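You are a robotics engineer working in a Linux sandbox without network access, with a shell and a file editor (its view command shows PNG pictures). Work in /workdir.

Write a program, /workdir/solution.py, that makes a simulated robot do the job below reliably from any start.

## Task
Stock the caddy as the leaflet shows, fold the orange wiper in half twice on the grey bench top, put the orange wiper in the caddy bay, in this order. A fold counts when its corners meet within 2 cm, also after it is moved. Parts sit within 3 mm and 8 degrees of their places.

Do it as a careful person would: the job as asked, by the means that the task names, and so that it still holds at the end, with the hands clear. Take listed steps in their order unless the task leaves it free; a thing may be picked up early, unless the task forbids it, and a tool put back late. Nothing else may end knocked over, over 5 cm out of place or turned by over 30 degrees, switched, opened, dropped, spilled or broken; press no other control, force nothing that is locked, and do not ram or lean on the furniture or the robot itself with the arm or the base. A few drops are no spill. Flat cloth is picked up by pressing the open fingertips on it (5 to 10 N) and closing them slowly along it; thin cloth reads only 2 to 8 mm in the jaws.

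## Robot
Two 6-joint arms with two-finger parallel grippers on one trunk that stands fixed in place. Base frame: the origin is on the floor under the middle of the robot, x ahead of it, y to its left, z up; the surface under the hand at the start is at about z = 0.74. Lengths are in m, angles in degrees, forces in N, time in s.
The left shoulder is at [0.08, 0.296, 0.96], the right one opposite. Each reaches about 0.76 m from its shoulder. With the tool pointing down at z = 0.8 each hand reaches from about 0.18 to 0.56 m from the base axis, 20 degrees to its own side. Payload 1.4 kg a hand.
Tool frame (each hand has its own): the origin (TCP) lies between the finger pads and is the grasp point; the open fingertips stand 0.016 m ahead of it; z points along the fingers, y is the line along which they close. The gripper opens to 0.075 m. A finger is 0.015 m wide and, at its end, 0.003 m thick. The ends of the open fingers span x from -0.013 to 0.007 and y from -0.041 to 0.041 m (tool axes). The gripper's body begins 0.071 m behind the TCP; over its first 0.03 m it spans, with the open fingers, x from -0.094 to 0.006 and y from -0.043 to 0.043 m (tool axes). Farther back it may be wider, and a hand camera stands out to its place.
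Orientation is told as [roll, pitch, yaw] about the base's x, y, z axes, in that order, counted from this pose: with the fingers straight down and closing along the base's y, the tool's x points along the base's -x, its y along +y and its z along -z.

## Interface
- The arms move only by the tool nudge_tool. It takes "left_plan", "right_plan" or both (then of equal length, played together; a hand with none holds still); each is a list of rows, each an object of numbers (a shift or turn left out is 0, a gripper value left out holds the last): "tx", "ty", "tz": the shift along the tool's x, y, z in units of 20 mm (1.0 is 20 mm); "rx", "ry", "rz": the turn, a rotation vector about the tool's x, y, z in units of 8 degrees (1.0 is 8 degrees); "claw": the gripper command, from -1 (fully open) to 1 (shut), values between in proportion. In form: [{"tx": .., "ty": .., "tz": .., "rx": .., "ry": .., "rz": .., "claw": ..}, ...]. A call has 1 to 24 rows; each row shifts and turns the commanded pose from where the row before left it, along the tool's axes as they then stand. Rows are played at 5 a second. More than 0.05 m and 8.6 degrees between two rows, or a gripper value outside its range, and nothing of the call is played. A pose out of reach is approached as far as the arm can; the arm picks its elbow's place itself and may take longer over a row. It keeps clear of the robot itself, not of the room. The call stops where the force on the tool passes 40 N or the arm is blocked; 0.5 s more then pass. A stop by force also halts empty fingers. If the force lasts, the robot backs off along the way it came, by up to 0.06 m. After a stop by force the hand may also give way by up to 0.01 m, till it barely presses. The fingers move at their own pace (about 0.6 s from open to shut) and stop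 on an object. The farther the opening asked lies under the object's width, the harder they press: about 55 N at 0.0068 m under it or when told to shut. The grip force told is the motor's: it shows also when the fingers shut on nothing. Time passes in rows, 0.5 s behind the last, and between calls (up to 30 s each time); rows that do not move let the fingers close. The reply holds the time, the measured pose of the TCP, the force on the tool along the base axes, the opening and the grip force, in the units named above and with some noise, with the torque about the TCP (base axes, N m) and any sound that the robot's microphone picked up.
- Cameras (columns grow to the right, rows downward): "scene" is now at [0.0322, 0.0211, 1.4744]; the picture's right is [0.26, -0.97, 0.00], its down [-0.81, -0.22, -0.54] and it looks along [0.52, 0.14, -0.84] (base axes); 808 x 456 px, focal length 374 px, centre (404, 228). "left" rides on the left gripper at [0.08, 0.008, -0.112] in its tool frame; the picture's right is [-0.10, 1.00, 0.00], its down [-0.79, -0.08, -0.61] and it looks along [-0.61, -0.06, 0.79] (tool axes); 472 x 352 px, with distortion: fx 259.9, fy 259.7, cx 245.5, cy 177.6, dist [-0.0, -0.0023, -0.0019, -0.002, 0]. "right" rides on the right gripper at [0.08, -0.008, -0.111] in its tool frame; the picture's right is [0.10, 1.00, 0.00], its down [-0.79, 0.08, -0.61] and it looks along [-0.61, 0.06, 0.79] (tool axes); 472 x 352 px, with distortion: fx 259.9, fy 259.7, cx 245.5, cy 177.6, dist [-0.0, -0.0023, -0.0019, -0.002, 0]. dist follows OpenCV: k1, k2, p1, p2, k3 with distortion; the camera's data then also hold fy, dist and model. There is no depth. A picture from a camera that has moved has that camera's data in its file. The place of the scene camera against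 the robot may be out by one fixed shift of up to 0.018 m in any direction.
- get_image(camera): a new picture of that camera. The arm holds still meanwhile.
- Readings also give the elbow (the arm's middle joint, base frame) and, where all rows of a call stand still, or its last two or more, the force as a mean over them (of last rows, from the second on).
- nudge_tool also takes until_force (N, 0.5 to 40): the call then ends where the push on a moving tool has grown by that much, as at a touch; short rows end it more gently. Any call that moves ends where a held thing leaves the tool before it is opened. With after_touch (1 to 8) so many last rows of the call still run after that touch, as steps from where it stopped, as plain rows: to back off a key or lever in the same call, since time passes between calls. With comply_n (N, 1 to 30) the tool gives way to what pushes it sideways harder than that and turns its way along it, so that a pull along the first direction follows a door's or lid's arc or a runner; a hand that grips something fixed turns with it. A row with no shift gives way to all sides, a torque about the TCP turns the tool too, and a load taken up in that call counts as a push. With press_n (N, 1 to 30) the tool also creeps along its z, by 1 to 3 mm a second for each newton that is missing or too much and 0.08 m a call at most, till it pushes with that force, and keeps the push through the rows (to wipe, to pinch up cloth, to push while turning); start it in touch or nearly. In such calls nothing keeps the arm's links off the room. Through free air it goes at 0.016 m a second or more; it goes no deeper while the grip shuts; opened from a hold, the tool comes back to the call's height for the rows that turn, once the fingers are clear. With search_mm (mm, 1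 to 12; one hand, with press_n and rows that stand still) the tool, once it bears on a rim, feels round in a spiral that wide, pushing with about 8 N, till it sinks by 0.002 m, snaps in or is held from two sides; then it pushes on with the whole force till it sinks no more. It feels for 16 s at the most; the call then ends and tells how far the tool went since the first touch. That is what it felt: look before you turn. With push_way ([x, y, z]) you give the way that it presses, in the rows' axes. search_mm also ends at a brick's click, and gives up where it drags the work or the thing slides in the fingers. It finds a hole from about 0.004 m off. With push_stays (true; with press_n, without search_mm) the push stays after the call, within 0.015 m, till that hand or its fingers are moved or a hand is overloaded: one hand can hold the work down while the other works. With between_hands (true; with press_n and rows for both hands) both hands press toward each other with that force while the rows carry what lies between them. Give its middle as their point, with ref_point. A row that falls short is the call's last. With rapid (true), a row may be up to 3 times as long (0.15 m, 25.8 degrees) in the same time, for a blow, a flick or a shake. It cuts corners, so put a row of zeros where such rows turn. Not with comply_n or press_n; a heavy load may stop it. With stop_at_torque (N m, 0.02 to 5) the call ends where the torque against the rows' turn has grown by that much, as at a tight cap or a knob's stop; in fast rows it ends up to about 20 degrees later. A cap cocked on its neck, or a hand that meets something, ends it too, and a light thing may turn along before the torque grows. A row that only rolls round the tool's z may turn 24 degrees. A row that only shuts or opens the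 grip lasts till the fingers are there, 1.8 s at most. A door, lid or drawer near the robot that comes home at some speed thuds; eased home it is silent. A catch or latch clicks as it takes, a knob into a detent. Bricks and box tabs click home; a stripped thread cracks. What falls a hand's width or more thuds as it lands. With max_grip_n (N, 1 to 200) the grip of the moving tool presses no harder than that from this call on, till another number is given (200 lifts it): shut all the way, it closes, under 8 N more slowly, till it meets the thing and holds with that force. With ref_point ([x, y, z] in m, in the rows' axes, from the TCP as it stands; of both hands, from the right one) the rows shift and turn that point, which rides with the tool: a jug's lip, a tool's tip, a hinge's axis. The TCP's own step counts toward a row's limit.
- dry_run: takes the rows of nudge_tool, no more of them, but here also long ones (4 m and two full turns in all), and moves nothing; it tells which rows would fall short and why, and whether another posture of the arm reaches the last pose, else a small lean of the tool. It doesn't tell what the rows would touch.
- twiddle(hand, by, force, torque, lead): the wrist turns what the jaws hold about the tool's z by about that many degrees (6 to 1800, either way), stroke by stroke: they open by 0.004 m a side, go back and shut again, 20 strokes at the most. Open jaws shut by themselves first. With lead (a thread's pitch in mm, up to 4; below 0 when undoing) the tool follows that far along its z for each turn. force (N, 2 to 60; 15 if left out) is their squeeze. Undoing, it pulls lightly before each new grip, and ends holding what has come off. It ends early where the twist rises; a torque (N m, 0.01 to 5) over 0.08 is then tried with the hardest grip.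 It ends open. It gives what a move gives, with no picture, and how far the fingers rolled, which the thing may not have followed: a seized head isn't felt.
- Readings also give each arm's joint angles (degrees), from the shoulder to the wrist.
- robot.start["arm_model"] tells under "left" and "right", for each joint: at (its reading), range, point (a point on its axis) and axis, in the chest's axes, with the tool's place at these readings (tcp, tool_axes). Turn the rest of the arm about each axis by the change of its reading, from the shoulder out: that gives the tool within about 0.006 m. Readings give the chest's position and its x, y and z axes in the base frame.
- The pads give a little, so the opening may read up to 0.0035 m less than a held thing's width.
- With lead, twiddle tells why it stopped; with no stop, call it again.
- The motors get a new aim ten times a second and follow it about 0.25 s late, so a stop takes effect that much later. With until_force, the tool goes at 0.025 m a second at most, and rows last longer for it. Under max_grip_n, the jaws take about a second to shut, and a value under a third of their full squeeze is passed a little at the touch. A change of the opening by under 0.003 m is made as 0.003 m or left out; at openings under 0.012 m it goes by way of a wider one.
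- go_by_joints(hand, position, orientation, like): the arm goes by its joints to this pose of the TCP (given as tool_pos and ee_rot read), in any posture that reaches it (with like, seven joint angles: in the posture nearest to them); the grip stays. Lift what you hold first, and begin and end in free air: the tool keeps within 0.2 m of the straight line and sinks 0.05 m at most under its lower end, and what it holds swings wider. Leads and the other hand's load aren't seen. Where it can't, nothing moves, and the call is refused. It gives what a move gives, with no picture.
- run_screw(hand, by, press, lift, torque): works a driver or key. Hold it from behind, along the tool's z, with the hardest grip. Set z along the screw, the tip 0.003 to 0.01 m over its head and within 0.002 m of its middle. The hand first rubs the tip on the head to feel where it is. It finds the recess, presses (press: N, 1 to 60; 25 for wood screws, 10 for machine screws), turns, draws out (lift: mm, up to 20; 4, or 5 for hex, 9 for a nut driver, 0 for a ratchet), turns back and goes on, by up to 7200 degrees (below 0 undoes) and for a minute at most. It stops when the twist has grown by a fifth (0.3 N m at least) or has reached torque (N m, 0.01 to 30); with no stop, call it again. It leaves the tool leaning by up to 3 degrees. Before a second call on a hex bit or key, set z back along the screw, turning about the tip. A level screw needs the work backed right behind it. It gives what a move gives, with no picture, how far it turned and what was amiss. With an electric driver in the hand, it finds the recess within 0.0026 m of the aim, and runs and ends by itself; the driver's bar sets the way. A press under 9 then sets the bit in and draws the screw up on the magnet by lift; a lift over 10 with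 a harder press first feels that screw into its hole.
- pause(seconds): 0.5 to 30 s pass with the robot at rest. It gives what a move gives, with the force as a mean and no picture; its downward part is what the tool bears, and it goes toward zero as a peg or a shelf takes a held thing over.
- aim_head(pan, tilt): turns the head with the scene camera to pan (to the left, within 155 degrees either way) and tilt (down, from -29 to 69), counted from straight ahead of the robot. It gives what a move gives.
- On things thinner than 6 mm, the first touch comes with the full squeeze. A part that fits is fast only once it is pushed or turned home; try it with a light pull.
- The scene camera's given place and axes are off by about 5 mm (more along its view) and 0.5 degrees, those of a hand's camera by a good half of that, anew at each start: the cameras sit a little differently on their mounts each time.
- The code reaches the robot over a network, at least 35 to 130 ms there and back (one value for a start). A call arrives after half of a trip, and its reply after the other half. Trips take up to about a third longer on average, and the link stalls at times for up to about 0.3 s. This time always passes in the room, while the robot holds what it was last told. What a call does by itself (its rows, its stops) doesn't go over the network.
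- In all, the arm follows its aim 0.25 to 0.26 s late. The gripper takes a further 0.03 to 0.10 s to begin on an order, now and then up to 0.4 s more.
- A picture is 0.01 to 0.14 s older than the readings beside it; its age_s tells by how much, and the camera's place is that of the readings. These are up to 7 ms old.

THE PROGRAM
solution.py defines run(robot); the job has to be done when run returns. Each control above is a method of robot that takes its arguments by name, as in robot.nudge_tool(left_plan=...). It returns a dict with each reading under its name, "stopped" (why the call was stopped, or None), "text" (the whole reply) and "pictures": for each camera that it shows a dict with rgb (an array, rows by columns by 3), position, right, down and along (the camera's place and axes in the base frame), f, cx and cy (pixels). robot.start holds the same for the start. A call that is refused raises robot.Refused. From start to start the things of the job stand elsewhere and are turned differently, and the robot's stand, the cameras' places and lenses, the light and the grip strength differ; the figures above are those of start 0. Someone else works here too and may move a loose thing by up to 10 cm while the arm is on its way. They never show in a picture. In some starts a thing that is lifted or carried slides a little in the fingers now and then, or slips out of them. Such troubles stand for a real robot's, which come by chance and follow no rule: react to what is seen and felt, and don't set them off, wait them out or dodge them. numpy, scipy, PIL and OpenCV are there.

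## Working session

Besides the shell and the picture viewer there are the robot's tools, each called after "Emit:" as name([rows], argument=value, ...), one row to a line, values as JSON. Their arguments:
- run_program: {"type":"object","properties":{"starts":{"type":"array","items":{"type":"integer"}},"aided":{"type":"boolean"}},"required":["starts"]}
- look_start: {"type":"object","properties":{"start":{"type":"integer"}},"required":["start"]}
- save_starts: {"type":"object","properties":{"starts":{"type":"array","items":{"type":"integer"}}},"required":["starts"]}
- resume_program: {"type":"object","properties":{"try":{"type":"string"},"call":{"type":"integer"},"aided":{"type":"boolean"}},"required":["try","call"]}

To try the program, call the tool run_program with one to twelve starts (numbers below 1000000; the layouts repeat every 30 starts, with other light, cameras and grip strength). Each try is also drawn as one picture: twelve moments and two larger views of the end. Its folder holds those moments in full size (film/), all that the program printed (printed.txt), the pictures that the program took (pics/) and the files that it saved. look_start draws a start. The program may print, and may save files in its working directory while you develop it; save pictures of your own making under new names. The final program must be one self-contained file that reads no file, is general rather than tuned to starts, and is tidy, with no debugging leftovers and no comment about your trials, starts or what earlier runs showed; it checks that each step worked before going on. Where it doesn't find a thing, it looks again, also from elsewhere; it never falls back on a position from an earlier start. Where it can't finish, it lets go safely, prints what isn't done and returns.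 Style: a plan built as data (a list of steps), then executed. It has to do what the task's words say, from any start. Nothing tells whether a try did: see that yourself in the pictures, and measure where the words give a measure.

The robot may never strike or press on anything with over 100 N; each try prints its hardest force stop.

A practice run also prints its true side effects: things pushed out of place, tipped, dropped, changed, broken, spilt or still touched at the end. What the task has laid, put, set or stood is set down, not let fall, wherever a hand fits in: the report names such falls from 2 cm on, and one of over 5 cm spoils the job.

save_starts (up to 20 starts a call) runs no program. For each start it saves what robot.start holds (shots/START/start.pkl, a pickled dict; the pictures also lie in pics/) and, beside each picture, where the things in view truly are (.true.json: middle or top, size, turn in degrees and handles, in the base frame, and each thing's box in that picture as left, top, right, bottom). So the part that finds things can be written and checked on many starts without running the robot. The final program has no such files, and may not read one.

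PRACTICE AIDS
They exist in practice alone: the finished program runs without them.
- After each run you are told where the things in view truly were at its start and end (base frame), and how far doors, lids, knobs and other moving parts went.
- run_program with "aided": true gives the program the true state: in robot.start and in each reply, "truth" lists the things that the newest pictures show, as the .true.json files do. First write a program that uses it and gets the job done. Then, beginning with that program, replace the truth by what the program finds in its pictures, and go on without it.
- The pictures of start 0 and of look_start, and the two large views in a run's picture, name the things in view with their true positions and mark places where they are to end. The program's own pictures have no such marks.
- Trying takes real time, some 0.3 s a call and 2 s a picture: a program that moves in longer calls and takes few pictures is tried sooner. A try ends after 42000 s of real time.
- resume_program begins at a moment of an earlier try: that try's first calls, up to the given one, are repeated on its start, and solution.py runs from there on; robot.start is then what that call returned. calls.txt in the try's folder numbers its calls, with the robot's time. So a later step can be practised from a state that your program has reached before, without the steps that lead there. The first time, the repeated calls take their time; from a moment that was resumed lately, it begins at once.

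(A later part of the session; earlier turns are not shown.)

```bash
cd /workdir/dev; cat pn.py; cat > sw.py <<'EOF'
import sys,glob,re,numpy as np,itertools
for r in sys.argv[1:]:
  for f in sorted(glob.glob(f'../runs/{r}_*/log.txt')):
    L=open(f).read().splitlines(); on=False; out=[]; raw=None
    for l in L:
        m=re.search(r'wiper (# iron2|closed) (\[\[.*?\]\])',l)
        if m: raw=np.array(eval(m[2]))*1e3
        if re.search(r'RESULT.*iron2.*True',l): on=True; out=[re.search(r' (c\d+) ',l)[1]]
        if on:
            if m and m[1]=='closed': c=raw[ids]; out.append('c'+''.join('(%d,%d,%d)'%tuple(p) for p in c[1:]-c[0])+'R1[%d,%d]'%tuple((c[0]-c0)[:2]))
            m=re.search(r'ST (taking|down|stow) (.*) all',l)
            if m:
                out.append(m[1][0]+m[2].replace(' ',''))
                if m[1]=='taking':
                    o=np.array(eval(m[2].replace(') (','),('))); ids=list(min(itertools.permutations(range(4)),key=lambda p:np.abs(raw[list(p[1:])]-raw[p[0]]-o).sum())); c0=raw[ids[0]]
            m=re.search(r'\] closed \[([0-9.]+)',l)
            if m: out.append('o'+m[1])
            if re.search(r'RESULT.*stow',l): on=False; print(f[8:-8].replace('_start',':'),*[o for o in out if o[0]!='d'])
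EOF
python3 sw.py 215 217 218; sed -n '/def press/,/^    def /p' src/10_arm.py
```

```text
import sys,re,glob,numpy as np
from lib import *
import lib; lib.dbg=lambda *a:None
num=lambda s:np.array([float(x) for x in re.findall(r'-?[\d.]+(?:e-?\d+)?',s)])
res={}
for R in sorted(glob.glob(f'../runs/{sys.argv[1]}_start*')):
    place=miss=None; drawn=None; tag=None
    for l in open(R+'/log.txt'):
        if 'RESULT' in l: tag=l.split()[-2]
        m=re.search(r'chosen [\d.]+ \[\((-?\d+), -?\d+, array\((.*?)\)\)\]$',l)
        if 'chosen' in l: place=m and num(m[2]); hd=m and int(m[1]); drawn=None
        m=re.search(r"touch \{'\w+': \(array\((.*?)\)",l)
        if m: miss=num(m[1])[:2]
        m=re.search(r'ST drawn ([\d.]+) ([\d.]+)',l)
        if m: drawn=float(m[1])-float(m[2])
        m=re.search(r'ST ironed v(\d+)',l)
        if m and place is not None and len(place)==2:
            v=load_view(glob.glob(f'{R}/v{int(m[1]):03d}_*.pkl')[0]); d=1e3*(tip_of(v.tool)[:2]-place)-miss; w=level(hd+90)[:2]
            if drawn: e=abs(d@w)-500*drawn
            else: w=w*np.sign(w@[-0.3,-1]); e=d@w
            res.setdefault((tag,'draw' if drawn else 'flap' if 20<abs(hd)%90<70 else 'stroke'),[]).append(round(e))
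for k,v in res.items(): print(k,np.mean(v).round(1),v)
215:12 c476 t(1,-2,2)(-15,6,14)(-19,10,16) c(1,-2,2)(-13,9,15)(-15,14,17)R1[-4,0] o0.0078 s(1,-2,2)(-18,4,14)(-46,26,10)
215:14 c590 t(-3,-3,8)(-4,-7,12)(2,-8,14) c(-3,-3,9)(-4,-7,13)(3,-6,14)R1[-3,-2] o0.0086 s(-1,-1,13)(-2,-4,17)(-5,10,14)
215:20 c326 t(-3,0,1)(-3,-1,7)(-11,7,11) c(-3,0,1)(2,5,7)(-6,14,11)R1[-1,-7] o0.0033 s(0,1,3)(8,21,8)(0,24,9)
215:25 c502 t(-17,-12,3)(-20,-16,10)(-10,-17,10) c(-17,-11,3)(-20,-14,9)(-11,-15,10)R1[-3,-2] o0.0108 s(-10,-36,-2)(6,-47,-2)(3,-67,-2)
215:26 c550 t(-9,6,-3)(-4,-30,-3)(-3,-7,2) c(-7,7,-1)(-4,-31,-1)(-1,-7,3)R1[-1,3] o0.0031 s(-6,7,-1)(4,-33,-1)(6,-4,3)
215:3 c523 t(-5,-9,-1)(-4,-35,7)(-9,-23,6) c(-6,-8,0)(-6,-32,4)(-8,-18,8)R1[-2,-1] o0.0032 s(-5,-5,1)(0,-18,6)(-5,-1,13)
217:10 c596 t(-2,5,8)(-1,1,18)(3,-6,17) c(-1,5,8)(1,3,18)(5,-3,17)R1[-2,-1] o0.011 s(0,4,11)(1,8,18)(4,7,18)
217:13 c248 t(0,-1,2)(-3,10,1)(1,16,3) c(0,0,2)(-3,11,1)(2,21,2)R1[0,0] o0.0094 s(1,2,3)(0,8,-11)(-2,24,-13)
217:22 c514 t(-5,2,1)(-9,-8,0)(-8,-1,13) c(-4,3,1)(-9,-7,0)(-6,3,13)R1[-4,-5] o0.0087 s(-5,0,4)(-1,-4,14)(-11,14,5)
217:24 c177 t(2,-2,9)(0,9,6)(-1,21,11) c(1,-2,9)(0,9,5)(-1,22,10)R1[-2,-2] o0.0095 s(1,2,6)(4,6,-5)(-5,25,-7)
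217:24 c475 t(0,-1,5)(-6,5,7)(-8,6,9) c(0,0,8)(-5,5,10)(-7,7,11)R1[-2,0] o0.0115 s(2,1,11)(-4,8,11)(-2,6,12)
218:1 c270 t(-10,-2,0)(-11,-8,2)(-2,-5,20) c(-10,-1,1)(-7,-5,2)(4,0,20)R1[-4,-7] o0.0113 s(-4,-2,3)(-4,0,4)(3,11,21)
218:14 c263 t(-3,2,0)(0,12,0)(-5,13,2) c(-8,7,-3)(-9,27,-5)(-13,28,-4)R1[-5,4] o0.0038 s(-11,16,-7)(-11,34,-3)(-16,32,0)
218:14 c504 t(-1,-2,1)(3,-1,10)(0,4,14) c(0,-2,1)(5,5,11)(3,9,13)R1[-2,-5] o0.0038 s(2,-1,1)(10,25,11)(4,33,12)
218:2 c289 t(18,-1,3)(21,-4,7)(0,7,2) c(19,-1,4)(22,-2,8)(4,14,2)R1[-3,-5] o0.0088 s(21,-1,5)(33,9,10)(11,23,2)
218:2 c596 t(-4,-1,2)(-3,-6,8)(4,2,7) c(-4,0,2)(-4,-6,8)(-2,13,5)R1[-4,0] o0.0031 s(-3,-2,1)(-3,-5,7)(-20,29,7)
218:27 c210 t(-11,-8,0)(-15,-4,5)(-10,-3,21) c(-11,-7,1)(-15,-1,5)(-9,1,20)R1[0,0] o0.0108 s(-7,-3,2)(-19,13,2)(-16,17,17)
218:27 c586 t(11,12,2)(4,-3,2)(1,8,18) c(12,11,2)(7,0,5)(7,19,18)R1[-4,-7] o0.0069 s(12,12,2)(8,8,8)(-1,33,12)
    def press(self, ways, forces, openings=None, **options):
        """Take hands through poses in touch with something, one row each, while they press with forces."""
        return self.play({hand: [self.arms[hand].as_read(pose) for pose in way] for hand, way in ways.items()},
                         openings, forces, **options)

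    def swing(self, goals, **options):
```

```bash
cd /workdir/dev; grep -A32 "RESULT.*stow" ../runs/218_start2/log.txt | grep -E "ST (ir|dr|lo)|touch|chosen|PLIES|TROUB" | cut -d']' -f2- | cut -c1-120; python3 full.py 5 0.68 218_start2:87,88,89,90,91,176,177,178,179,180 218_start27:161,162,163,164,166
```

```text
 chosen 12.3 [(-91, 35, array([ 0.3546, -0.0125]))]
 touch {'left': (array([-2.5,  0.2, -2.4]), array([-0.7,  1.5,  7.4]))}
 ST ironed v85 (21,-1,5) (33,9,9) (10,24,2) all 35
 chosen 3.1 [(-1, 5, array([0.3378, 0.0067]))]
 touch {'left': (array([-1.4,  1.4, -1.8]), array([-0.7, -0.3,  7.8]))}
 ST ironed v86 (21,-1,5) (35,7,9) (12,20,2) all 37
 chosen 2.7 [(-1, 5, array([ 0.3306, -0.0062]))]
 PLIES 87 l (-39,-2)(-38,-5)=39
 ST look (21,-1,5) (35,7,9) (12,20,2) all 37
 chosen 3.1 [(-85, 40, array([ 0.3544, -0.0133]))]
 touch {'left': (array([-1.8,  1.8, -2.2]), array([-1. ,  0.7,  7.6]))}
 ST drawn 0.052 0.017 (15,-1,1) (9,7,14) (0,27,1) all 32
 ST ironed v89 (15,-1,3) (1,10,12) (-14,27,0) all 40
 chosen 2.7 [(-1, 5, array([ 0.3306, -0.0062]))]
 PLIES 90 l (-3,2)(12,-26)=32
 ST look (15,-1,3) (1,10,12) (-14,27,0) all 40
 chosen 9.7 [(-1, -5, array([ 0.3306, -0.0088]))]
 touch {'left': (array([-0.1,  1.9, -1.1]), array([-2. ,  0.5,  8.1]))}
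 ST drawn 0.039 0.017 (20,0,1) (1,10,21) (-15,12,3) all 37
 ST ironed v92 (17,-5,1) (5,10,55) (-12,9,37) all 57
 TROUBLE bay the hands cannot take the wiper where it lies
 chosen 0.0 [(30, 0, array([0.3877, 0.0127]))]
 touch {'right': (array([-2.8, -1. , -3.9]), array([0.4, 0.5, 7.6]))}
 chosen 13.5 [(-90, 30, array([ 0.3515, -0.0132]))]
 touch {'left': (array([-2.8, -0.2, -2. ]), array([-0.9,  0.5,  4.7]))}
 ST ironed v174 (-4,-2,2) (-3,-4,8) (-20,29,7) all 37
 chosen 3.8 [(0, 5, array([0.3346, 0.0059]))]
 touch {'left': (array([-1.8,  1.2, -0.5]), array([0.7, 0.5, 6.7]))}
 ST ironed v175 (-4,-2,1) (-4,-5,7) (-23,31,7) all 41
 chosen 2.7 [(0, 5, array([ 0.3276, -0.007 ]))]
 PLIES 176 l (0,0)(21,-38)=43
 ST look (-4,-2,1) (-4,-5,7) (-23,31,7) all 41
 chosen 16.9 [(0, -10, array([ 0.3268, -0.0063]))]
 touch {'left': (array([ 0.9,  0.5, -0.9]), array([1.8, 0.1, 8.5]))}
 ST drawn 0.050 0.017 (-5,-5,1) (-4,-6,1) (-20,-1,19) all 28
 ST ironed v178 (-1,-14,-2) (-3,-2,30) (-20,5,46) all 55
 chosen 2.7 [(0, 5, array([ 0.3276, -0.007 ]))]
 PLIES 179 l (-2,3)(33,-40)=55
 ST look (-1,-14,-2) (6,-33,17) (-23,3,18) all 46
 chosen 2.4 [(0, 0, array([ 0.3327, -0.0337]))]
 touch {'left': (array([ 0.2,  1.1, -0.6]), array([-0.4,  0.3,  6.6]))}
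 ST drawn 0.053 0.017 (-2,-13,1) (7,-22,19) (-23,-10,28) all 38
 ST ironed v181 (-2,-13,0) (10,-23,52) (-23,-7,31) all 58
 chosen 1.5 [(3, 0, array([ 0.3228, -0.0408]))]
 PLIES 183 l (-2,2)(31,-23)=41
 ST look (-2,-13,1) (18,-31,-4) (-24,-9,32) all 60
```

View /workdir/view/v.png

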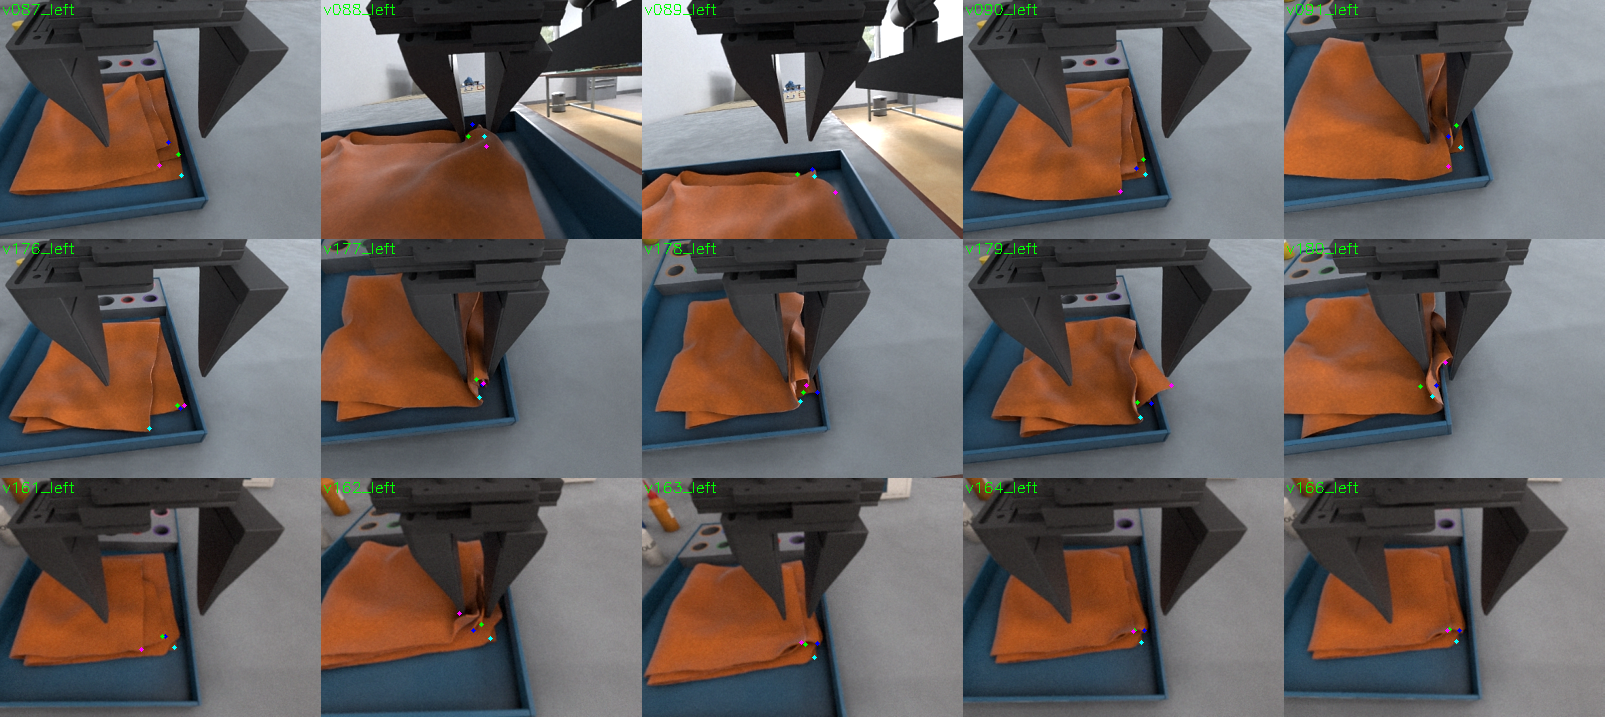

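```bash
cd /workdir/dev; cat X2.sh x10.py T.sh; sed -n '/^def dev_setup/,/^def dbg_/p' dbg.py | head -40; grep -B6 -A3 "RESULT iron2 True" ../runs/218_start27/log.txt | head -12 | cut -c1-120; sed -n 204,214p ../runs/218_start27/calls.txt | cut -c1-100
```

```text
#!/bin/bash
# X2.sh template RUN call [args]
cd /workdir/dev; cat xlib.py $1 > tmpl.py; python3 X.py tmpl.py "${4:-None}" $2 $3
def run(robot):
    rig,room=begin(robot,IDS); plan=make_plan()
    for k in ARGS:
        step=plan[k]; dbg_step(step,rig,room); step.do(rig,room); dbg('ST RESULT',_D.tag,step.check(rig,room))
#!/bin/bash
R=$(ls -d /workdir/runs/*_start* | tail -1); [ -n "$1" ] && R=/workdir/runs/$1; grep -a "ST \|PLIES\|TROUBLE\|Error\|line \|closed \[\|CRASH" $R/log.txt | grep -av "wiper closed" | sed 's/^\[[0-9]*s c\([0-9]*\) t[0-9.]*\] \(ST \)\?/c\1 /' | cut -c1-${2:-120}
def dev_setup(robot,park=True):
    rig=Rig(robot); sig=start_sig(robot) if {'left','scene'}<=set(robot.start.get('pictures',{})) else None
    if park:
        rig.swing({h:park_pose(h) for h in SIDE}); rig.take(robot.aim_head(pan=0,tilt=57))
    if sig in _CAL or (sig is None and _USE):
        c=_CAL[sig or _USE]
        for h,a in rig.arms.items(): a.errors,a.camera_error=map(np.array,c['arms'][h])
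        rig.scene_error=np.array(c['scene']); caddy=np.array(c['caddy'])
    else:
        view=rig.look('scene'); seen=find_caddy(view)
        caddy=calibrate(rig,find_room(view,rig.arms))
        rig.scene_error=fit_scene_camera(view,caddy,seen)
    dbg_save('cal',sig=sig,caddy=caddy,arms={h:(a.errors,a.camera_error) for h,a in rig.arms.items()},scene=rig.scene_error)
    _D.caddy=caddy
    return rig,caddy
def mine(points): return np.array(points)
def W(tag=''):
    if 'orange wiper' not in _D.truth: return
    w=_D.truth['orange wiper']; c=mine(w['own_corners']); tag=='_' or dbg('wiper',tag,np.round(c,3).tolist(),w['lies_open'],w['top_z'],'sides',np.round(np.linalg.norm(c-np.roll(c,1,0),axis=1),3)); return c
def dev_room(caddy,arms=None):
    cx,cy=caddy[:2,3]
    lx,ly=_D.truth['leaflet']['centre'][:2] if 'leaflet' in _D.truth else (cx+0.35,cy-0.08)
    return Room(arms or {h:Arm(h) for h in SIDE},caddy,cx-0.19,cy+0.385,pose_of([lx,ly,BENCH_Z])@turn_about_z(_D.truth['leaflet']['yaw']+90 if 'leaflet' in _D.truth else 0)@small_motion([-0.097,0,0,0,np.radians(LEAFLET_LEAN),0]),{**{k:Part(k,at_height(carry(caddy,k.socket),BAY_Z)) for k in KINDS},**{k.name:Part(k,at_height(_D.truth[k.name]['centre'],BENCH_Z)) for k in KINDS if k.name in _D.truth}})
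def FE(tag):
    c=W(tag)
    if c is None: return
    d=lambda i,j:np.linalg.norm(c[i]-c[j]); dbg(tag,'fold1 err',np.round(min([d(0,1),d(2,3)],[d(0,3),d(1,2)],key=max),4),'all',round(max(d(i,j) for i in range(4) for j in range(i)),4))
def survey(rig,tag):
    o=Outline(rig.look('scene')); dbg('#',tag,round(o.area,4)); dbg('tips',[(np.round(c.point[:2],3).tolist(),round(c.angle),c.lengths.tolist(),round(float(c.blunt),3)) for c in o.corners]); FE('# '+tag); return o
def SE(tag):
    c=W(tag)
    if c is None: return
    pairs=min([(0,1),(3,2)],[(0,3),(1,2)],key=lambda ps:max(np.linalg.norm(c[i]-c[j]) for i,j in ps))
    u=unit(at_height(c[list(pairs[0])].mean(0)-c[list(pairs[1])].mean(0),0)); u*=np.sign(u[0]); w=np.cross(u,UP)
    dbg('strip errors (along, out)',[(np.round(c[i,:2],3).tolist(),np.round(1e3*np.array([(c[i]-c[j])@u,(c[i]-c[j])@w,c[i,2]-c[j,2]])).tolist()) for i,j in pairs])

def true_of(room,kind):
    t=_D.truth.get(kind.name); c=_D.truth.get('care caddy')
    if not t or not c: return None
    M=getattr(_D,'M',None)
[936s c208 t377.2] misfit [0.1522 0.1464 0.147  0.1404] 0.0046 -0.0044 0.0013
[937s c208 t377.2] ST flap 0.33
[937s c208 t377.2] ST widths [141, 146]
[937s c208 t377.2] chosen 0.0 [(-3, 0, array([ 0.3462, -0.3663]))]
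[940s c210 t382.4] PLIES 56 r (-10,1)(-8,-3)=11
[940s c210 t382.4] ST look (-11,-8,0) (-15,-4,5) (-10,-3,21) all 23
[940s c210 t382.4] RESULT iron2 True
[941s c210 t382.4] chosen 0.0 [(-1, 0, array([ 0.4189, -0.2713]))]
[943s c212 t385.8] edge off left [np.float64(-0.0012938614298340157), None]
[943s c212 t385.8] ST taking (-11,-8,0) (-15,-4,5) (-10,-3,21) all 23
--
[2607s c584 t1060.9] misfit [0.1461 0.1444 0.1498 0.1471] 0.0042 -0.0061 0.0019
204 370.3 s get_image
205 372.0 s nudge_tool
206 372.1 s get_image
207 377.2 s nudge_tool
208 377.4 s get_image
209 382.4 s nudge_tool
210 382.5 s get_image
211 385.8 s nudge_tool
212 385.9 s get_image
213 387.1 s nudge_tool
214 388.8 s nudge_tool
```

```bash
cd /workdir/dev; sed -n '60,198p' src/40_room.py
```

```text
    covered: list = field(default_factory=list)

    def shift_caddy(self, caddy):
        self.caddy = caddy
        self.parts |= {kind: replace(part, foot=kind.seat(caddy).foot) for kind, part in self.parts.items() if part.seated}

    def floor(self, points):
        """The height of what lies under points: the bench, the bay's floor or the rest of the caddy."""
        local = carry(np.linalg.inv(self.caddy), points)[..., :2]
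        in_bay, on_caddy = (np.abs(local - BAY_MIDDLE[:2]) < BAY_HALF).all(-1), (np.abs(local) < CADDY_HALF).all(-1)
        return np.select([in_bay, on_caddy], [BAY_Z, DECK_Z], BENCH_Z)

    def distance(self, points, but=None):
        """How far points are from everything other than the bench top."""
        local = carry(np.linalg.inv(self.caddy), points)
        outer = box_distance(local, np.r_[-CADDY_HALF, 0], np.r_[CADDY_HALF, RIM_Z])
        bay = box_distance(local - BAY_MIDDLE, (-BAY_HALF, -BAY_HALF, 0), (BAY_HALF, BAY_HALF, 2))
        gaps = [np.maximum(outer, -bay), self.wall - points[..., 1], box_distance(points, *TRUNK),
                box_distance(carry(np.linalg.inv(self.leaflet), points), *LEAFLET_BOX)]
        return np.min(gaps + [part.distance(points) for kind, part in self.parts.items() if kind != but], 0)

    def clearance(self, balls, but=None):
        """The least gap that balls leave; the fingers' small ones may come down to the bench."""
        middles, radii = balls
        above = np.where(radii > 0.0075, middles[..., 2] - BENCH_Z, np.inf)
        return (np.minimum(self.distance(middles, but), above) - radii).min(-1)


def crowding(gaps, wanted):
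    """A cost that is nothing at the wanted gap and steep toward no gap."""
    return 30 * (np.maximum(wanted - gaps, 0) / wanted) ** 2 + 300 * (gaps < 0.15 * wanted)


def plan_track(room, hand, wishes, others, opening, free_end, berth, stiffness):
    """Poses that keep the wished fingertip places, turned as little as reach and clearance need.

    The first wish is where the hand is; others lists the other arm's balls at each wish.
    stiffness tells how much a turn about each of the base's axes counts.
    """
    arm, balls = room.arms[hand], [balls_at(hand, wish, opening) for wish in wishes[1:]]
    if (all(arm.reaches(wish[:3, 3], wish[:3, :3], 0.012 + 0.016 * free_end) for wish in wishes[1:])
            and min(map(room.clearance, balls)) > 0.02 + berth and min(map(balls_apart, balls, others[1:])) > 0.035 + 2 * berth):
        return wishes[1:]
    turns = Rotation.from_rotvec(TWEAKS, degrees=True).as_matrix()
    changes = cdist(TWEAKS, TWEAKS, "sqeuclidean") / 20**2
    sizes = TWEAKS**2 @ stiffness / 35**2
    total, layers = np.where(sizes > 0, np.inf, 0), []
    for wish, beside in zip(wishes[1:], others[1:]):
        axes = turns @ wish[:3, :3]
        points = tip_of(wish) - tip_in(axes)
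        fits, spare = arm.reaches(points, axes), arm.leeway(points, axes)[0]
        costs = sizes + 2000 + 5000 * np.maximum(0.012 - spare, 0)
        if fits.any():
            balls = arm_balls(hand, points[fits], axes[fits], opening)
            costs[fits] = (sizes[fits] + crowding(room.clearance(balls), 0.02 + berth)
                           + crowding(balls_apart(balls, beside) - 0.01, 0.025 + 2 * berth))
        through = total[:, None] + changes
        layers.append((through.argmin(0), points, axes))
        total = through.min(0) + costs
    choice, track = (total + 300 * np.maximum(0.028 - spare, 0)).argmin() if free_end else sizes.argmin(), []
    dbg('track', hand, len(wishes), round(total[choice], 1))  #dbg
    for before, points, axes in reversed(layers):
        track.insert(0, pose_of(points[choice], axes[choice]))
        choice = before[choice]
    return track


def plan_tracks(rig, room, wishes, jaws, *how):
    """Tracks for one hand or both through equally many wished poses."""
    count = len(next(iter(wishes.values())))
    tracks = {hand: [arm.pose] + list(wishes.get(hand, [arm.pose] * count)) for hand, arm in rig.arms.items()}
    for hand in wishes:
        beside = [balls_at(other(hand), pose) for pose in tracks[other(hand)]]
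        widest = max(rig.arms[hand].opening, jaws.get(hand, 0))
        tracks[hand][1:] = plan_track(room, hand, tracks[hand], beside, widest, *how)
    balls = {hand: [balls_at(hand, pose, rig.arms[hand].opening) for pose in track] for hand, track in tracks.items()}
    for gaps in [list(map(balls_apart, *balls.values()))] + [list(map(room.clearance, balls[hand])) for hand in wishes]:
        if min(gaps) < min(gaps[0] - 0.003, 0.0):
            dbg('gaps', np.round(gaps, 3))  #dbg
            raise Trouble("there is no free way for the arms")
    return {hand: tracks[hand][1:] for hand in wishes}


def follow(rig, room, wishes, free_end=True, stiffness=(1, 1, 1), **options):
    """Take hands through wished poses; where the robot refuses a posture, go on with a wider berth."""
    for berth in (0.0, 0.015, 0.03):
        tracks = plan_tracks(rig, room, wishes, options.get("jaws", {}), free_end, berth, stiffness)
        stopped = rig.move(tracks, **options)
        if stopped != "out of reach":
            break
        done = np.argmin(sum(cdist([tip_of(pose) for pose in way], [tip_of(rig.arms[hand].pose)])
                             for hand, way in wishes.items()))
        wishes = {hand: way[done:] for hand, way in wishes.items()}
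    if stopped or max(gap(rig.arms[hand].pose, track[-1])[0] for hand, track in tracks.items()) > 0.045:
        raise Trouble(f"a move was cut short ({stopped or 'out of reach'})")


def heading_for(hand, pose):
    """The tool's heading if it were stood upright, counted from the way that its arm points."""
    x, z = pose[:3, 0], pose[:3, 2]
    radial = heading_of(pose[:3, 3] - arm_root(hand))
    return radial + wrapped(heading_of(-x - x[2] / (1 - z[2]) * (z - UP)) - radial)


def turning(hand, start, end, share):
    """Axes part of the way between two poses, going round by the side that the wrist allows."""
    first, last = heading_for(hand, start), heading_for(hand, end)
    untwisted = blend(start @ turn_about_z(first), end @ turn_about_z(last), share)
    return (untwisted @ turn_about_z(-first - share * (last - first)))[:3, :3]


def tip_in(axes):
    """The point between the fingertips' rear edges, at the height of their lowest point, from the TCP."""
    return axes @ (FINGER_END + [0.007, 0, 0]) - UP * 0.015 * np.maximum(axes[..., 2:, 0], 0)


def tip_of(pose):
    return pose[:3, 3] + tip_in(pose[:3, :3])


def at_tip(tip, axes):
    return pose_of(tip - tip_in(axes), axes)


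def arch(hand, start, end, height, count=8):
    """Wished poses that rise to a height, cross over and come down."""
    first, last = tip_of(start), tip_of(end)
    tops = [at_height(tip, max(tip[2], height)) for tip in (first, last)]
    shares = np.linspace(0, 1, count - 1)
    return [at_tip(tops[0] + share * (tops[1] - tops[0]), turning(hand, start, end, share)) for share in shares] + [end]


def travel(rig, room, goals, height=BENCH_Z + 0.13, **options):
    """Take hands to poses: over an arch of a height, or directly where they are close by."""
    gaps = np.array([gap(rig.arms[hand].pose, goal) for hand, goal in goals.items()])
    close_by = (gaps < (0.06, 50)).all()
    ways = {hand: arch(hand, rig.arms[hand].pose, goal, 0 if close_by else height, 3 if close_by else 8) for hand, goal in goals.items()}
    follow(rig, room, ways, free_end=False, **options)
```

```bash
cd /workdir/dev; cat X.py xlib.py; grep -n "RIM_Z\|BAY_Z\|BAY_HALF" src/2*.py src/30*.py | head -5; sed -n '/def move/,/^    def press/p' src/10_arm.py
```

```text
"""X.py template 'args' RUN call : build an experiment for a resume; IDS are worked out from the log"""
import sys,re,subprocess,numpy as np
t,a,run,call=sys.argv[1:5]; ids=[1,2,3,0]
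import os
log=f"../runs/{os.environ.get('FROM',run)}/log.txt"; call=os.environ.get("AT",call)
for l in open(log):
    m=re.match(r'\[\d+s c(\d+) t[\d.]+\] wiper flat (\[\[.*?\]\])',l)
    if m and int(m[1])<=int(call):
        c=np.array(eval(m[2])); near=np.argsort(c[:,0])[:2]; far=np.argsort(c[:,0])[2:]; nl,nr=sorted(near,key=lambda k:-c[k,1]); fl,fr=sorted(far,key=lambda k:-c[k,1]); ids=[int(k) for k in (fr,nr,nl,fl)]
open('cur.py','w').write(open(t).read().replace('ARGS',a).replace('IDS',str(ids)))
subprocess.run(['python3','build.py','cur.py',run.split('start')[1]])
def xstroke(rig,room,hand,start,end,height,weight=0,opening=0.0,heading=None,roll=0,tag='stroke',step=0.008,look=True):
    way=unit(at_height(end-start,0)); z=room.floor(start)+height
    if heading is None: heading=wrapped(heading_of(way)-90); heading=heading if abs(heading)<=90 else wrapped(heading+180)
    axes=rolled(tool_axes(heading,0),roll); a,b=at_height(start,z),at_height(end,z)
    travel(rig,room,{hand:at_tip(a+0.04*UP,axes)},jaws={hand:opening})
    n=max(int(np.linalg.norm(b-a)/step),2)
    if weight:
        touch_down(rig,{hand:at_tip(a,axes)},{hand:weight}); t0=tips(rig)[hand]; ST('touched')
        rig.press({hand:[at_tip(p,axes) for p in line(a,b,n)]},{hand:[weight*(0.5*way-UP)]*n}); t1=tips(rig)[hand]
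        lift_off(rig,{hand:weight},0.045)
    else:
        rig.settle({hand:at_tip(a,axes)},within=0.0015,step=0.02); t0=tips(rig)[hand]; ST('touched')
        rig.move({hand:[at_tip(b,axes)]},step=step,touching=True); t1=tips(rig)[hand]
        rig.shift({hand:0.045*UP})
    dbg('ST tips',fmt(t0-a),fmt(t1-b))
    if look: rig.look(hand)
    ST(tag+f' v{_D.n-1}')
def pin(rig,room,hand,point,weight=5.0,heading=40,lean=25):
    pose=at_tip(at_height(point,room.floor(point)+0.004),tool_axes(heading,lean))
    travel(rig,room,{hand:shifted(pose,0.04*UP)},jaws={hand:0.02}); touch_down(rig,{hand:pose},{hand:weight}); ST('pinned')
def TC(): return W('_')[_D.ids]
def begin(robot,ids):
    rig,caddy=dev_setup(robot,False); rig.look('scene'); room=dev_room(caddy,rig.arms); _D.ids=ids; _D.tag='x'; return rig,room
def touches(hem,corners,a=0.016,b=0.016):
    return {hand:[Pinch(corner+np.array([a,b])@hem.ways(hand),level(heading_of(hem.along)+turn),0.001,facing=hem.inward,weight=2.5,cost=(turn/20)**2) for turn in (0,-20,20)] for hand,corner in corners.items()}
def drag(rig,room,holds,shifts,weight=2.5,tag='drag'):
    hover_over(rig,room,holds,0.025); c0=TC()
    weights=dict.fromkeys(holds,weight); misses=touch_down(rig,{h:x.pose() for h,x in holds.items()},weights); t0=tips(rig,holds)
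    n=int(max(map(np.linalg.norm,shifts.values()))/0.005)+2
    rig.press({h:[shifted(x.pose(),misses[h]+s*shifts[h]) for s in line(0,1,n)] for h,x in holds.items()},{h:[weight*(0.5*unit(shifts[h])-UP)]*n for h in holds}); t1=tips(rig,holds); c1=TC()
    lift_off(rig,weights,0.045); [rig.look(h) for h in holds]; c2=TC()
    for h in holds:
        ks=({'left':(1,0),'right':(2,3)}[h] if np.linalg.norm(c0[0]-c0[3])>0.2 else (3,2,1,0))
        dbg('ST ',h[0],'want',fmt(shifts[h][:2]),'tip',fmt((t1[h]-t0[h])[:2]),'held',fmt((c1-c0)[ks[0]]),'free',*[fmt((c2-c0)[k]) for k in ks])
    ST(f'{tag} v{_D.n-1}')
def crease_pleat(rig,room,o,hand,share=0.5,gap=0.004,opening=0.04,weight=7.0,facing=None):
    edge=side_edge(Outline(o.view,z=room.floor(o.middle)+0.004),hand); p=edge.corners['left']+share*edge.length*edge.along
    ps=[Pinch(at_height(p+(gap+g)*edge.inward,room.floor(p)+0.003),edge.along,opening,facing=f*edge.inward,weight=weight) for f,g in ((1,-0.007),(-1,0.007)) if facing in (None,f)]
    holds=choose_holds(room,{hand:ps},rig.arms[other(hand)].balls); hover_over(rig,room,holds,0.04)
    oo=Outline(rig.look(hand),p,p[2]); off=(oo.points[oo.sure]-p)@np.c_[edge.along,edge.inward]; m=(np.abs(off[:,0])<0.03)&(np.abs(off[:,1])<0.02)
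    d=np.median(off[m,1]) if m.sum()>10 else 0; dbg('ST sighted',round(1e3*d))
    hold=close_on(rig,{hand:holds[hand].moved(pose_of(d*edge.inward))})[hand]; ST(f'closed v{_D.n-1}')
    return edge,hold
def unpleat(rig,room,hand,hold,end,weight=3.0):
    rig.look(hand); ST(f'down v{_D.n-1}')
    rig.shift({hand:0*UP},jaws={hand:0.04},rest=2); rig.shift({hand:0.05*UP}); rig.look(hand); ST(f'free v{_D.n-1}')
def apex_grip(rig,room,o,hand,depth=0.022,heading=-45,facing=None,pinned=0):
    o=Outline(o.view,z=room.floor(o.middle)+0.004); tip=o.frame[(o.frame@level(heading)).argmax()]; ahead=unit(at_height(o.frame.mean(0)-tip,0)); across=np.cross(UP,ahead)
    def ps(tip,fs):
        if pinned: GATHERS[5]=(depth,pinned,5.0); return [gather(at_height(tip,WIPER_Z),ahead,f*across,5).moved(pose_of(-f*0.007*across)) for f in fs]
        return [Pinch(at_height(tip+(depth-0.007*f-0.007)*ahead,BENCH_Z),across,min(2*depth+0.016,0.075),facing=f*ahead,weight=4.5) for f in fs]
    holds=choose_holds(room,{hand:ps(tip,(facing,) if facing else (1,-1))},rig.arms[other(hand)].balls); hover_over(rig,room,holds,0.04)
    oo=Outline(rig.look(hand),tip,tip[2]); pts=oo.points[oo.sure]; t2=pts[(pts@ahead).argmin()]; d=at_height(t2-tip,0); dbg('ST sighted',fmt(d))
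    if np.linalg.norm(d)>0.02: d*=0
    hold=close_on(rig,{hand:holds[hand].moved(pose_of(d))})[hand]; ST(f'closed v{_D.n-1}')
    return ahead,hold
def pat(rig,room,o,a=0.018,b=0.025,weight=4.0,opening=0.025,turn=0):
    hem=Hem.near(Outline(o.view,z=room.floor(o.middle)+0.004)); c=hem.corners['left']
    holds=choose_holds(room,{'left':[Pinch(c+a*hem.inward+b*hem.along+0.002*UP,level(heading_of(hem.along)+turn),opening,facing=hem.inward)]},rig.arms['right'].balls)
    hover_over(rig,room,holds,0.04); touch_down(rig,{'left':holds['left'].pose()},{'left':weight}); lift_off(rig,{'left':weight},0.04); rig.look('left'); ST(f'patted v{_D.n-1}')
def comb(rig,room,o,x,height=0.008,start=0.10,end=-0.004,opening=0.075,hand='left',tag='comb',weight=0):
    hem=Hem.near(Outline(o.view,z=room.floor(o.middle)+0.004)); c=hem.corners['left']+x*hem.inward
    xstroke(rig,room,hand,c+start*hem.along,c+end*hem.along,height,weight=weight,opening=opening,heading=heading_of(hem.along)+(hand=='right')*180,tag=tag,step=0.012)
def iron(rig,room,o,hand='left',a=0.016,span=0.06,over=0.004,rise=0.002,weight=5.0,turn=0):
    hem=Hem.near(Outline(o.view,z=room.floor(o.middle)+0.004)); c=hem.corners[hand]; out=-SIDE[hand]*hem.along; out=level(heading_of(out)+SIDE[hand]*turn)
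    holds=choose_holds(room,{hand:[Pinch(c+a*hem.inward+(over-span/2)*out+0.002*UP,out,span,-out*span/2,hem.inward,rise=rise)]},rig.arms[other(hand)].balls); hold=holds[hand]
    travel(rig,room,{hand:shifted(hold.pose(0),0.04*UP)},jaws={hand:0.003})
    miss=touch_down(rig,{hand:hold.pose(0)},{hand:weight})[hand]; ops=line(0.003,span,12); ST('pinned')
    rig.press({hand:[shifted(hold.pose(e),miss) for e in ops]},{hand:[3*out-weight*UP]*len(ops)},{hand:ops}); rig.look(hand); ST(f'swept v{_D.n-1} {fmt(tips(rig)[hand]-hold.pinch.place)}')
    lift_off(rig,{hand:weight},0.04); rig.look(hand); ST(f'ironed v{_D.n-1}')
src/25_things.py:4:BAY_Z, DECK_Z, RIM_Z = BENCH_Z + 0.004, BENCH_Z + 0.023, BENCH_Z + 0.024
src/25_things.py:5:BAY_MIDDLE, BAY_HALF = np.array([-0.05, 0.0, 0.0]), 0.096
src/25_things.py:62:        return Part(self, at_height(carry(caddy, self.socket), BAY_Z), seated=True)
src/30_deck.py:30:            side[:, 2] = np.where((eye - side) @ normal > 0, BENCH_Z, RIM_Z)
src/30_deck.py:52:    pixels = view.project(BENCH_CHART.points(BAY_Z))
    def move(self, ways, **options):
        return self.glide({hand: [self.arms[hand].as_read(pose) for pose in way] for hand, way in ways.items()},
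                          **options)

    def shift(self, shifts, **options):
        return self.move({hand: [shifted(self.arms[hand].pose, by)] for hand, by in shifts.items()}, **options)

    def settle(self, poses, within=0.001, tries=3, **options):
        """Move hands to poses, and again where they have come to rest beside them."""
        for _ in range(tries):
            off = {hand: [pose] for hand, pose in poses.items()
                   if (np.array(gap(self.arms[hand].pose, pose)) > (within, 0.7)).any()}
            if off:
                halves = {hand: [blend(self.arms[hand].pose, way[0], 0.6)] + way for hand, way in off.items()}
                self.move(halves, **options)

    def press(self, ways, forces, openings=None, **options):
```

```bash
cd /workdir/runs; for d in $(ls -d 2[01]*_start* | awk -F_ '!s[$1]++'); do echo $d $(ls -d ${d%%_*}_* | wc -l) $(stat -c %y $d/solution.py | cut -c6-19) $(stat -c %y $d/calls.txt | cut -c12-19) $(head -1 $d/calls.txt | cut -c1-40) / $(tail -1 $d/calls.txt| cut -c1-14) $(tail -1 $d/log.txt | cut -d' ' -f1); done 2>/dev/null
```

```text
200_start0 1 01-03 15:14:59 00:00:00 1 3.2 s nudge_tool / 455 684.7 s ge [99s
201_start0 1 01-03 15:17:23 00:00:00 1 3.2 s nudge_tool / 456 684.9 s ge [76s
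202_start0 1 01-03 15:21:51 00:00:00 1 3.2 s nudge_tool / 469 713.9 s ge [149s
203_start0 1 01-03 15:25:27 00:00:00 1 3.2 s nudge_tool / 482 731.0 s ge [235s
204_start0 1 01-03 15:31:10 00:00:00 1 3.2 s nudge_tool / 496 762.1 s ge [267s
205_start0 1 01-03 15:36:36 00:00:00 1 3.2 s nudge_tool / 454 678.5 s ge [64s
206_start0 1 01-03 15:38:55 00:00:00 1 3.2 s nudge_tool / 447 675.5 s ge [60s
207_start0 1 01-03 15:43:37 00:00:00 1 3.2 s nudge_tool / 394 618.8 s ge [263s
208_start0 1 01-03 15:49:00 00:00:00 1 3.2 s nudge_tool / 379 589.1 s ge [198s
209_start0 1 01-03 15:54:36 00:00:00 1 3.2 s nudge_tool / 395 638.1 s ge [312s
210_start0 1 01-03 19:59:08 00:00:00 1 3.2 s nudge_tool / 379 598.6 s ge [950s
211_start0 12 01-03 20:17:42 00:00:00 1 3.2 s nudge_tool / 607 1175.3 s g [4006s
212_start10 1 01-03 21:48:27 00:00:00 1 3.2 s nudge_tool / 232 378.9 s ge [947s
213_start10 1 01-03 22:05:55 00:00:00 1 3.2 s nudge_tool / 102 179.0 s ge
214_start10 1 01-03 22:06:19 /
215_start1 12 01-03 22:11:27 00:00:00 1 3.2 s nudge_tool / 534 1058.8 s g [2331s
216_start11 12 01-03 23:10:27 00:00:00 1 3.0 s nudge_tool / 284 526.7 s ge [1169s
217_start0 12 01-03 23:36:39 00:00:00 1 3.2 s nudge_tool / 588 1115.3 s g [2661s
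218_start1 12 01-04 00:31:06 00:00:00 1 3.2 s nudge_tool / 543 1057.9 s g [2567s
```

```bash
cd /workdir/dev; cat > x11.py <<'EOF'
def xstow(rig,room,outline,first,stations,logs=True):
    crease = side_edge(top_outline(room, outline), "left")
    hold, crease = take_edge(rig, room, crease, crease.length / 2 + 0.003, 4); ST('closed')
    start, (ahead, left, _) = hold.pinch.at(0), room.caddy[:3, :3].T
    turn=heading_of(ahead) - heading_of(crease.along); mid=at_height(carry(room.caddy, BAY_MIDDLE), BAY_Z)
    pts=[(start+first[0]*UP+first[2]*left,first[1])]+[(mid+y*left+z*UP,r) for y,z,r in stations]
    for p,r in pts:
        lead_wiper(rig, room, {"right": [p]}, {"right": rolled(hold.axes,r,turn)}, stiffness=hinged(ahead), step=0.02)
        rig.look('scene'); ST(f'at {(p-mid)@left:.3f} {r} v{_D.n-1}')
    rig.shift({"right": 0.004 * left}, jaws={"right": rig.arms["right"].opening + PLAY}, rest=2)
    rig.shift({"right": 0.02 * left + 0.008 * UP}, step=0.01)
    rig.shift({"right": 0.045 * UP - 0.005 * left}); rig.look('right'); ST(f'free v{_D.n-1}')
def run(robot):
    rig,room=begin(robot,IDS); xstow(rig,room,look_over(rig,room),*ARGS)
EOF
./X2.sh x11.py 218_start27 210 '((0.05,-25,0.02),[(-0.24,0.075,-45),(-0.16,0.085,-45),(-0.08,0.085,-45),(-0.015,0.06,-45),(0.027,0.035,-30),(0.048,0.014,0),(0.048,0.012,30)])'
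```

```text
(no output)
```

Emit:
resume_program(try="218_start27", call=210, aided=true)

```text
start 27: the program ran to its end; ended at 419 s after 33 calls; force stops 0; side effects: none; picture: runs/219_start27/film.png
truly, at the start (base frame, m): oil bottle middle [0.686, 0.24, 0.784], turned 79.0 degrees; spirit bottle middle [0.701, 0.32, 0.778], turned 114.0 degrees; grease pot middle [0.584, 0.344, 0.764], turned -46.0 degrees; polish bottle middle [0.569, 0.207, 0.774], turned -29.0 degrees; swab tube middle [0.507, 0.223, 0.78], turned 72.0 degrees; brass brush middle [0.571, 0.263, 0.781], turned -89.0 degrees; go gauge middle [0.346, 0.23, 0.773], turned -80.0 degrees; loupe middle [0.337, 0.334, 0.761], turned 3.0 degrees; no-go gauge middle [0.399, 0.275, 0.773], turned -120.0 degrees; bristle brush middle [0.402, 0.217, 0.781], turned -106.0 degrees; orange wiper middle [0.612, -0.244, 0.763], its own corners [[0.61, -0.243, 0.741], [0.546, -0.319, 0.749], [0.645, -0.218, 0.751], [0.637, -0.137, 0.741]], 19% lying open; grey bench top top [0.648, -0.16, 0.74], turned -90.0 degrees; caddy bay top [0.448, 0.055, 0.744], turned -90.0 degrees; care caddy middle [0.498, 0.055, 0.752], turned -90.0 degrees
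truly, at the end (base frame, m): oil bottle middle [0.686, 0.24, 0.784], turned 79.0 degrees; spirit bottle middle [0.701, 0.32, 0.778], turned 114.0 degrees; grease pot middle [0.584, 0.344, 0.764], turned -46.0 degrees; polish bottle middle [0.569, 0.207, 0.774], turned -29.0 degrees; swab tube middle [0.507, 0.223, 0.78], turned 72.0 degrees; brass brush middle [0.571, 0.263, 0.781], turned -89.0 degrees; go gauge middle [0.346, 0.23, 0.773], turned -80.0 degrees; loupe middle [0.337, 0.334, 0.761], turned 3.0 degrees; no-go gauge middle [0.399, 0.275, 0.773], turned -120.0 degrees; bristle brush middle [0.402, 0.217, 0.781], turned -106.0 degrees; orange wiper middle [0.455, 0.051, 0.748], its own corners [[0.388, -0.025, 0.75], [0.395, -0.021, 0.748], [0.387, -0.01, 0.767], [0.382, -0.013, 0.752]], 27% lying open; grey bench top top [0.648, -0.16, 0.74], turned -90.0 degrees; caddy bay top [0.448, 0.055, 0.744], turned -90.0 degrees; care caddy middle [0.498, 0.055, 0.752], turned -90.0 degrees; leaflet middle [0.846, -0.054, 0.873], turned -90.0 degrees
```

```bash
cd /workdir/dev; ./T.sh
```

```text
c3 x (-11,-8,0) (-15,-4,5) (-10,-3,21) all 23
c5 taking (-11,-8,0) (-15,-4,5) (-10,-3,21) all 23
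c13 closed [0.0108]
c13 closed (-11,-7,2) (-14,1,6) (-8,4,20) all 22
c15 at -0.328 -25 v4 (-10,-7,2) (-14,5,5) (-8,5,21) all 23
c17 at -0.240 -45 v5 (-11,-6,1) (-14,5,5) (-9,3,20) all 22
c19 at -0.160 -45 v6 (-11,-7,0) (-14,3,5) (-10,0,19) all 21
c21 at -0.080 -45 v7 (-10,-8,0) (-14,2,5) (-10,-4,18) all 21
c23 at -0.015 -45 v8 (-9,-5,8) (-13,4,4) (-8,9,19) all 22
c25 at 0.027 -30 v9 (-7,-6,2) (-13,7,5) (-7,5,20) all 22
c27 at 0.048 0 v10 (-7,-5,2) (-13,8,4) (-6,8,21) all 23
c29 at 0.048 30 v11 (-7,-4,2) (-13,8,4) (-6,9,21) all 24
c33 free v12 (-7,-4,2) (-13,8,4) (-8,11,19) all 23
```

```bash
cd /workdir/dev; ./X2.sh x11.py 218_start27 210 '((0.06,-25,0.0),[(-0.24,0.11,-45),(-0.16,0.125,-45),(-0.08,0.125,-45),(-0.04,0.11,-45),(0.0,0.078,-35),(0.03,0.04,-15),(0.048,0.014,0),(0.048,0.012,30)])'
```

```text
(no output)
```

Emit:
resume_program(try="218_start27", call=210, aided=true)

```text
start 27: the program ran to its end; ended at 421 s after 35 calls; force stops 0; side effects: none; picture: runs/220_start27/film.png
truly, at the start (base frame, m): oil bottle middle [0.686, 0.24, 0.784], turned 79.0 degrees; spirit bottle middle [0.701, 0.32, 0.778], turned 114.0 degrees; grease pot middle [0.584, 0.344, 0.764], turned -46.0 degrees; polish bottle middle [0.569, 0.207, 0.774], turned -29.0 degrees; swab tube middle [0.507, 0.223, 0.78], turned 72.0 degrees; brass brush middle [0.571, 0.263, 0.781], turned -89.0 degrees; go gauge middle [0.346, 0.23, 0.773], turned -80.0 degrees; loupe middle [0.337, 0.334, 0.761], turned 3.0 degrees; no-go gauge middle [0.399, 0.275, 0.773], turned -120.0 degrees; bristle brush middle [0.402, 0.217, 0.781], turned -106.0 degrees; orange wiper middle [0.612, -0.244, 0.763], its own corners [[0.61, -0.243, 0.741], [0.546, -0.319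, 0.749], [0.645, -0.218, 0.751], [0.637, -0.137, 0.741]], 19% lying open; grey bench top top [0.648, -0.16, 0.74], turned -90.0 degrees; caddy bay top [0.448, 0.055, 0.744], turned -90.0 degrees; care caddy middle [0.498, 0.055, 0.752], turned -90.0 degrees
truly, at the end (base frame, m): oil bottle middle [0.686, 0.24, 0.784], turned 79.0 degrees; spirit bottle middle [0.701, 0.32, 0.778], turned 114.0 degrees; grease pot middle [0.584, 0.344, 0.764], turned -46.0 degrees; polish bottle middle [0.569, 0.207, 0.774], turned -29.0 degrees; swab tube middle [0.507, 0.223, 0.78], turned 72.0 degrees; brass brush middle [0.571, 0.263, 0.781], turned -89.0 degrees; go gauge middle [0.346, 0.23, 0.773], turned -80.0 degrees; loupe middle [0.337, 0.334, 0.761], turned 3.0 degrees; no-go gauge middle [0.399, 0.275, 0.773], turned -120.0 degrees; bristle brush middle [0.402, 0.217, 0.781], turned -106.0 degrees; orange wiper middle [0.46, 0.054, 0.751], its own corners [[0.401, -0.023, 0.745], [0.403, -0.008, 0.745], [0.395, -0.009, 0.765], [0.394, -0.02, 0.75]], 25% lying open; grey bench top top [0.648, -0.16, 0.74], turned -90.0 degrees; caddy bay top [0.448, 0.055, 0.744], turned -90.0 degrees; care caddy middle [0.498, 0.055, 0.752], turned -90.0 degrees; leaflet middle [0.846, -0.054, 0.873], turned -90.0 degrees
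```

```bash
cd /workdir/dev; ./T.sh; cat > cr.py <<'EOF'
import sys,glob,numpy as np,cv2
from lib import *
import lib; lib.dbg=lambda *a:None
cols=int(sys.argv[1]); ims=[]
for a in sys.argv[2:]:
    R,ns=a.split(':')
    for n in ns.split(','):
        v=load_view(glob.glob(f'../runs/{R}_*/v{int(n):03d}_*.pkl')[0]); im=np.clip(v.rgb,0,255).astype(np.uint8)[...,::-1]
        if im.shape[1]>600:
            y,x=np.argwhere(wiper_cover(v)>0.5).mean(0); im=cv2.getRectSubPix(im,(160,120),(float(x),float(y)))
        im=cv2.resize(im,(320,240),interpolation=cv2.INTER_CUBIC); cv2.putText(im,f'{R}:{n}',(2,14),0,0.5,(0,255,0)); ims.append(im)
while len(ims)%cols: ims.append(ims[0]*0)
cv2.imwrite('../view/v.png',np.vstack([np.hstack(ims[i:i+cols]) for i in range(0,len(ims),cols)]))
EOF
python3 cr.py 5 219:7,8,9,11,12 220:7,8,9,10,13
```

```text
c3 x (-11,-8,0) (-15,-4,5) (-10,-3,21) all 23
c5 taking (-11,-8,0) (-15,-4,5) (-10,-3,21) all 23
c13 closed [0.0108]
c13 closed (-11,-7,1) (-14,-1,5) (-8,2,20) all 22
c15 at -0.347 -25 v4 (-12,-7,0) (-16,2,4) (-10,3,20) all 23
c17 at -0.240 -45 v5 (-11,-32,-5) (-13,-25,-3) (-13,-38,1) all 40
c19 at -0.160 -45 v6 (-25,-21,-3) (-23,-21,0) (-24,-44,7) all 51
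c21 at -0.080 -45 v7 (-3,-14,-19) (-5,-19,-19) (-1,-32,-7) all 33
c23 at -0.040 -45 v8 (-5,-24,3) (-6,-28,8) (-1,-34,7) all 35
c25 at 0.000 -35 v9 (-4,-22,0) (-8,-22,3) (-5,-26,20) all 33
c27 at 0.030 -15 v10 (-3,-22,0) (-8,-22,4) (-1,-24,19) all 31
c29 at 0.048 0 v11 (-2,-15,0) (-8,-15,4) (-4,-10,20) all 23
c31 at 0.048 30 v12 (-2,-15,0) (-8,-15,4) (-7,-11,20) all 24
c35 free v13 (-2,-15,0) (-9,-12,5) (-8,-1,20) all 25
```

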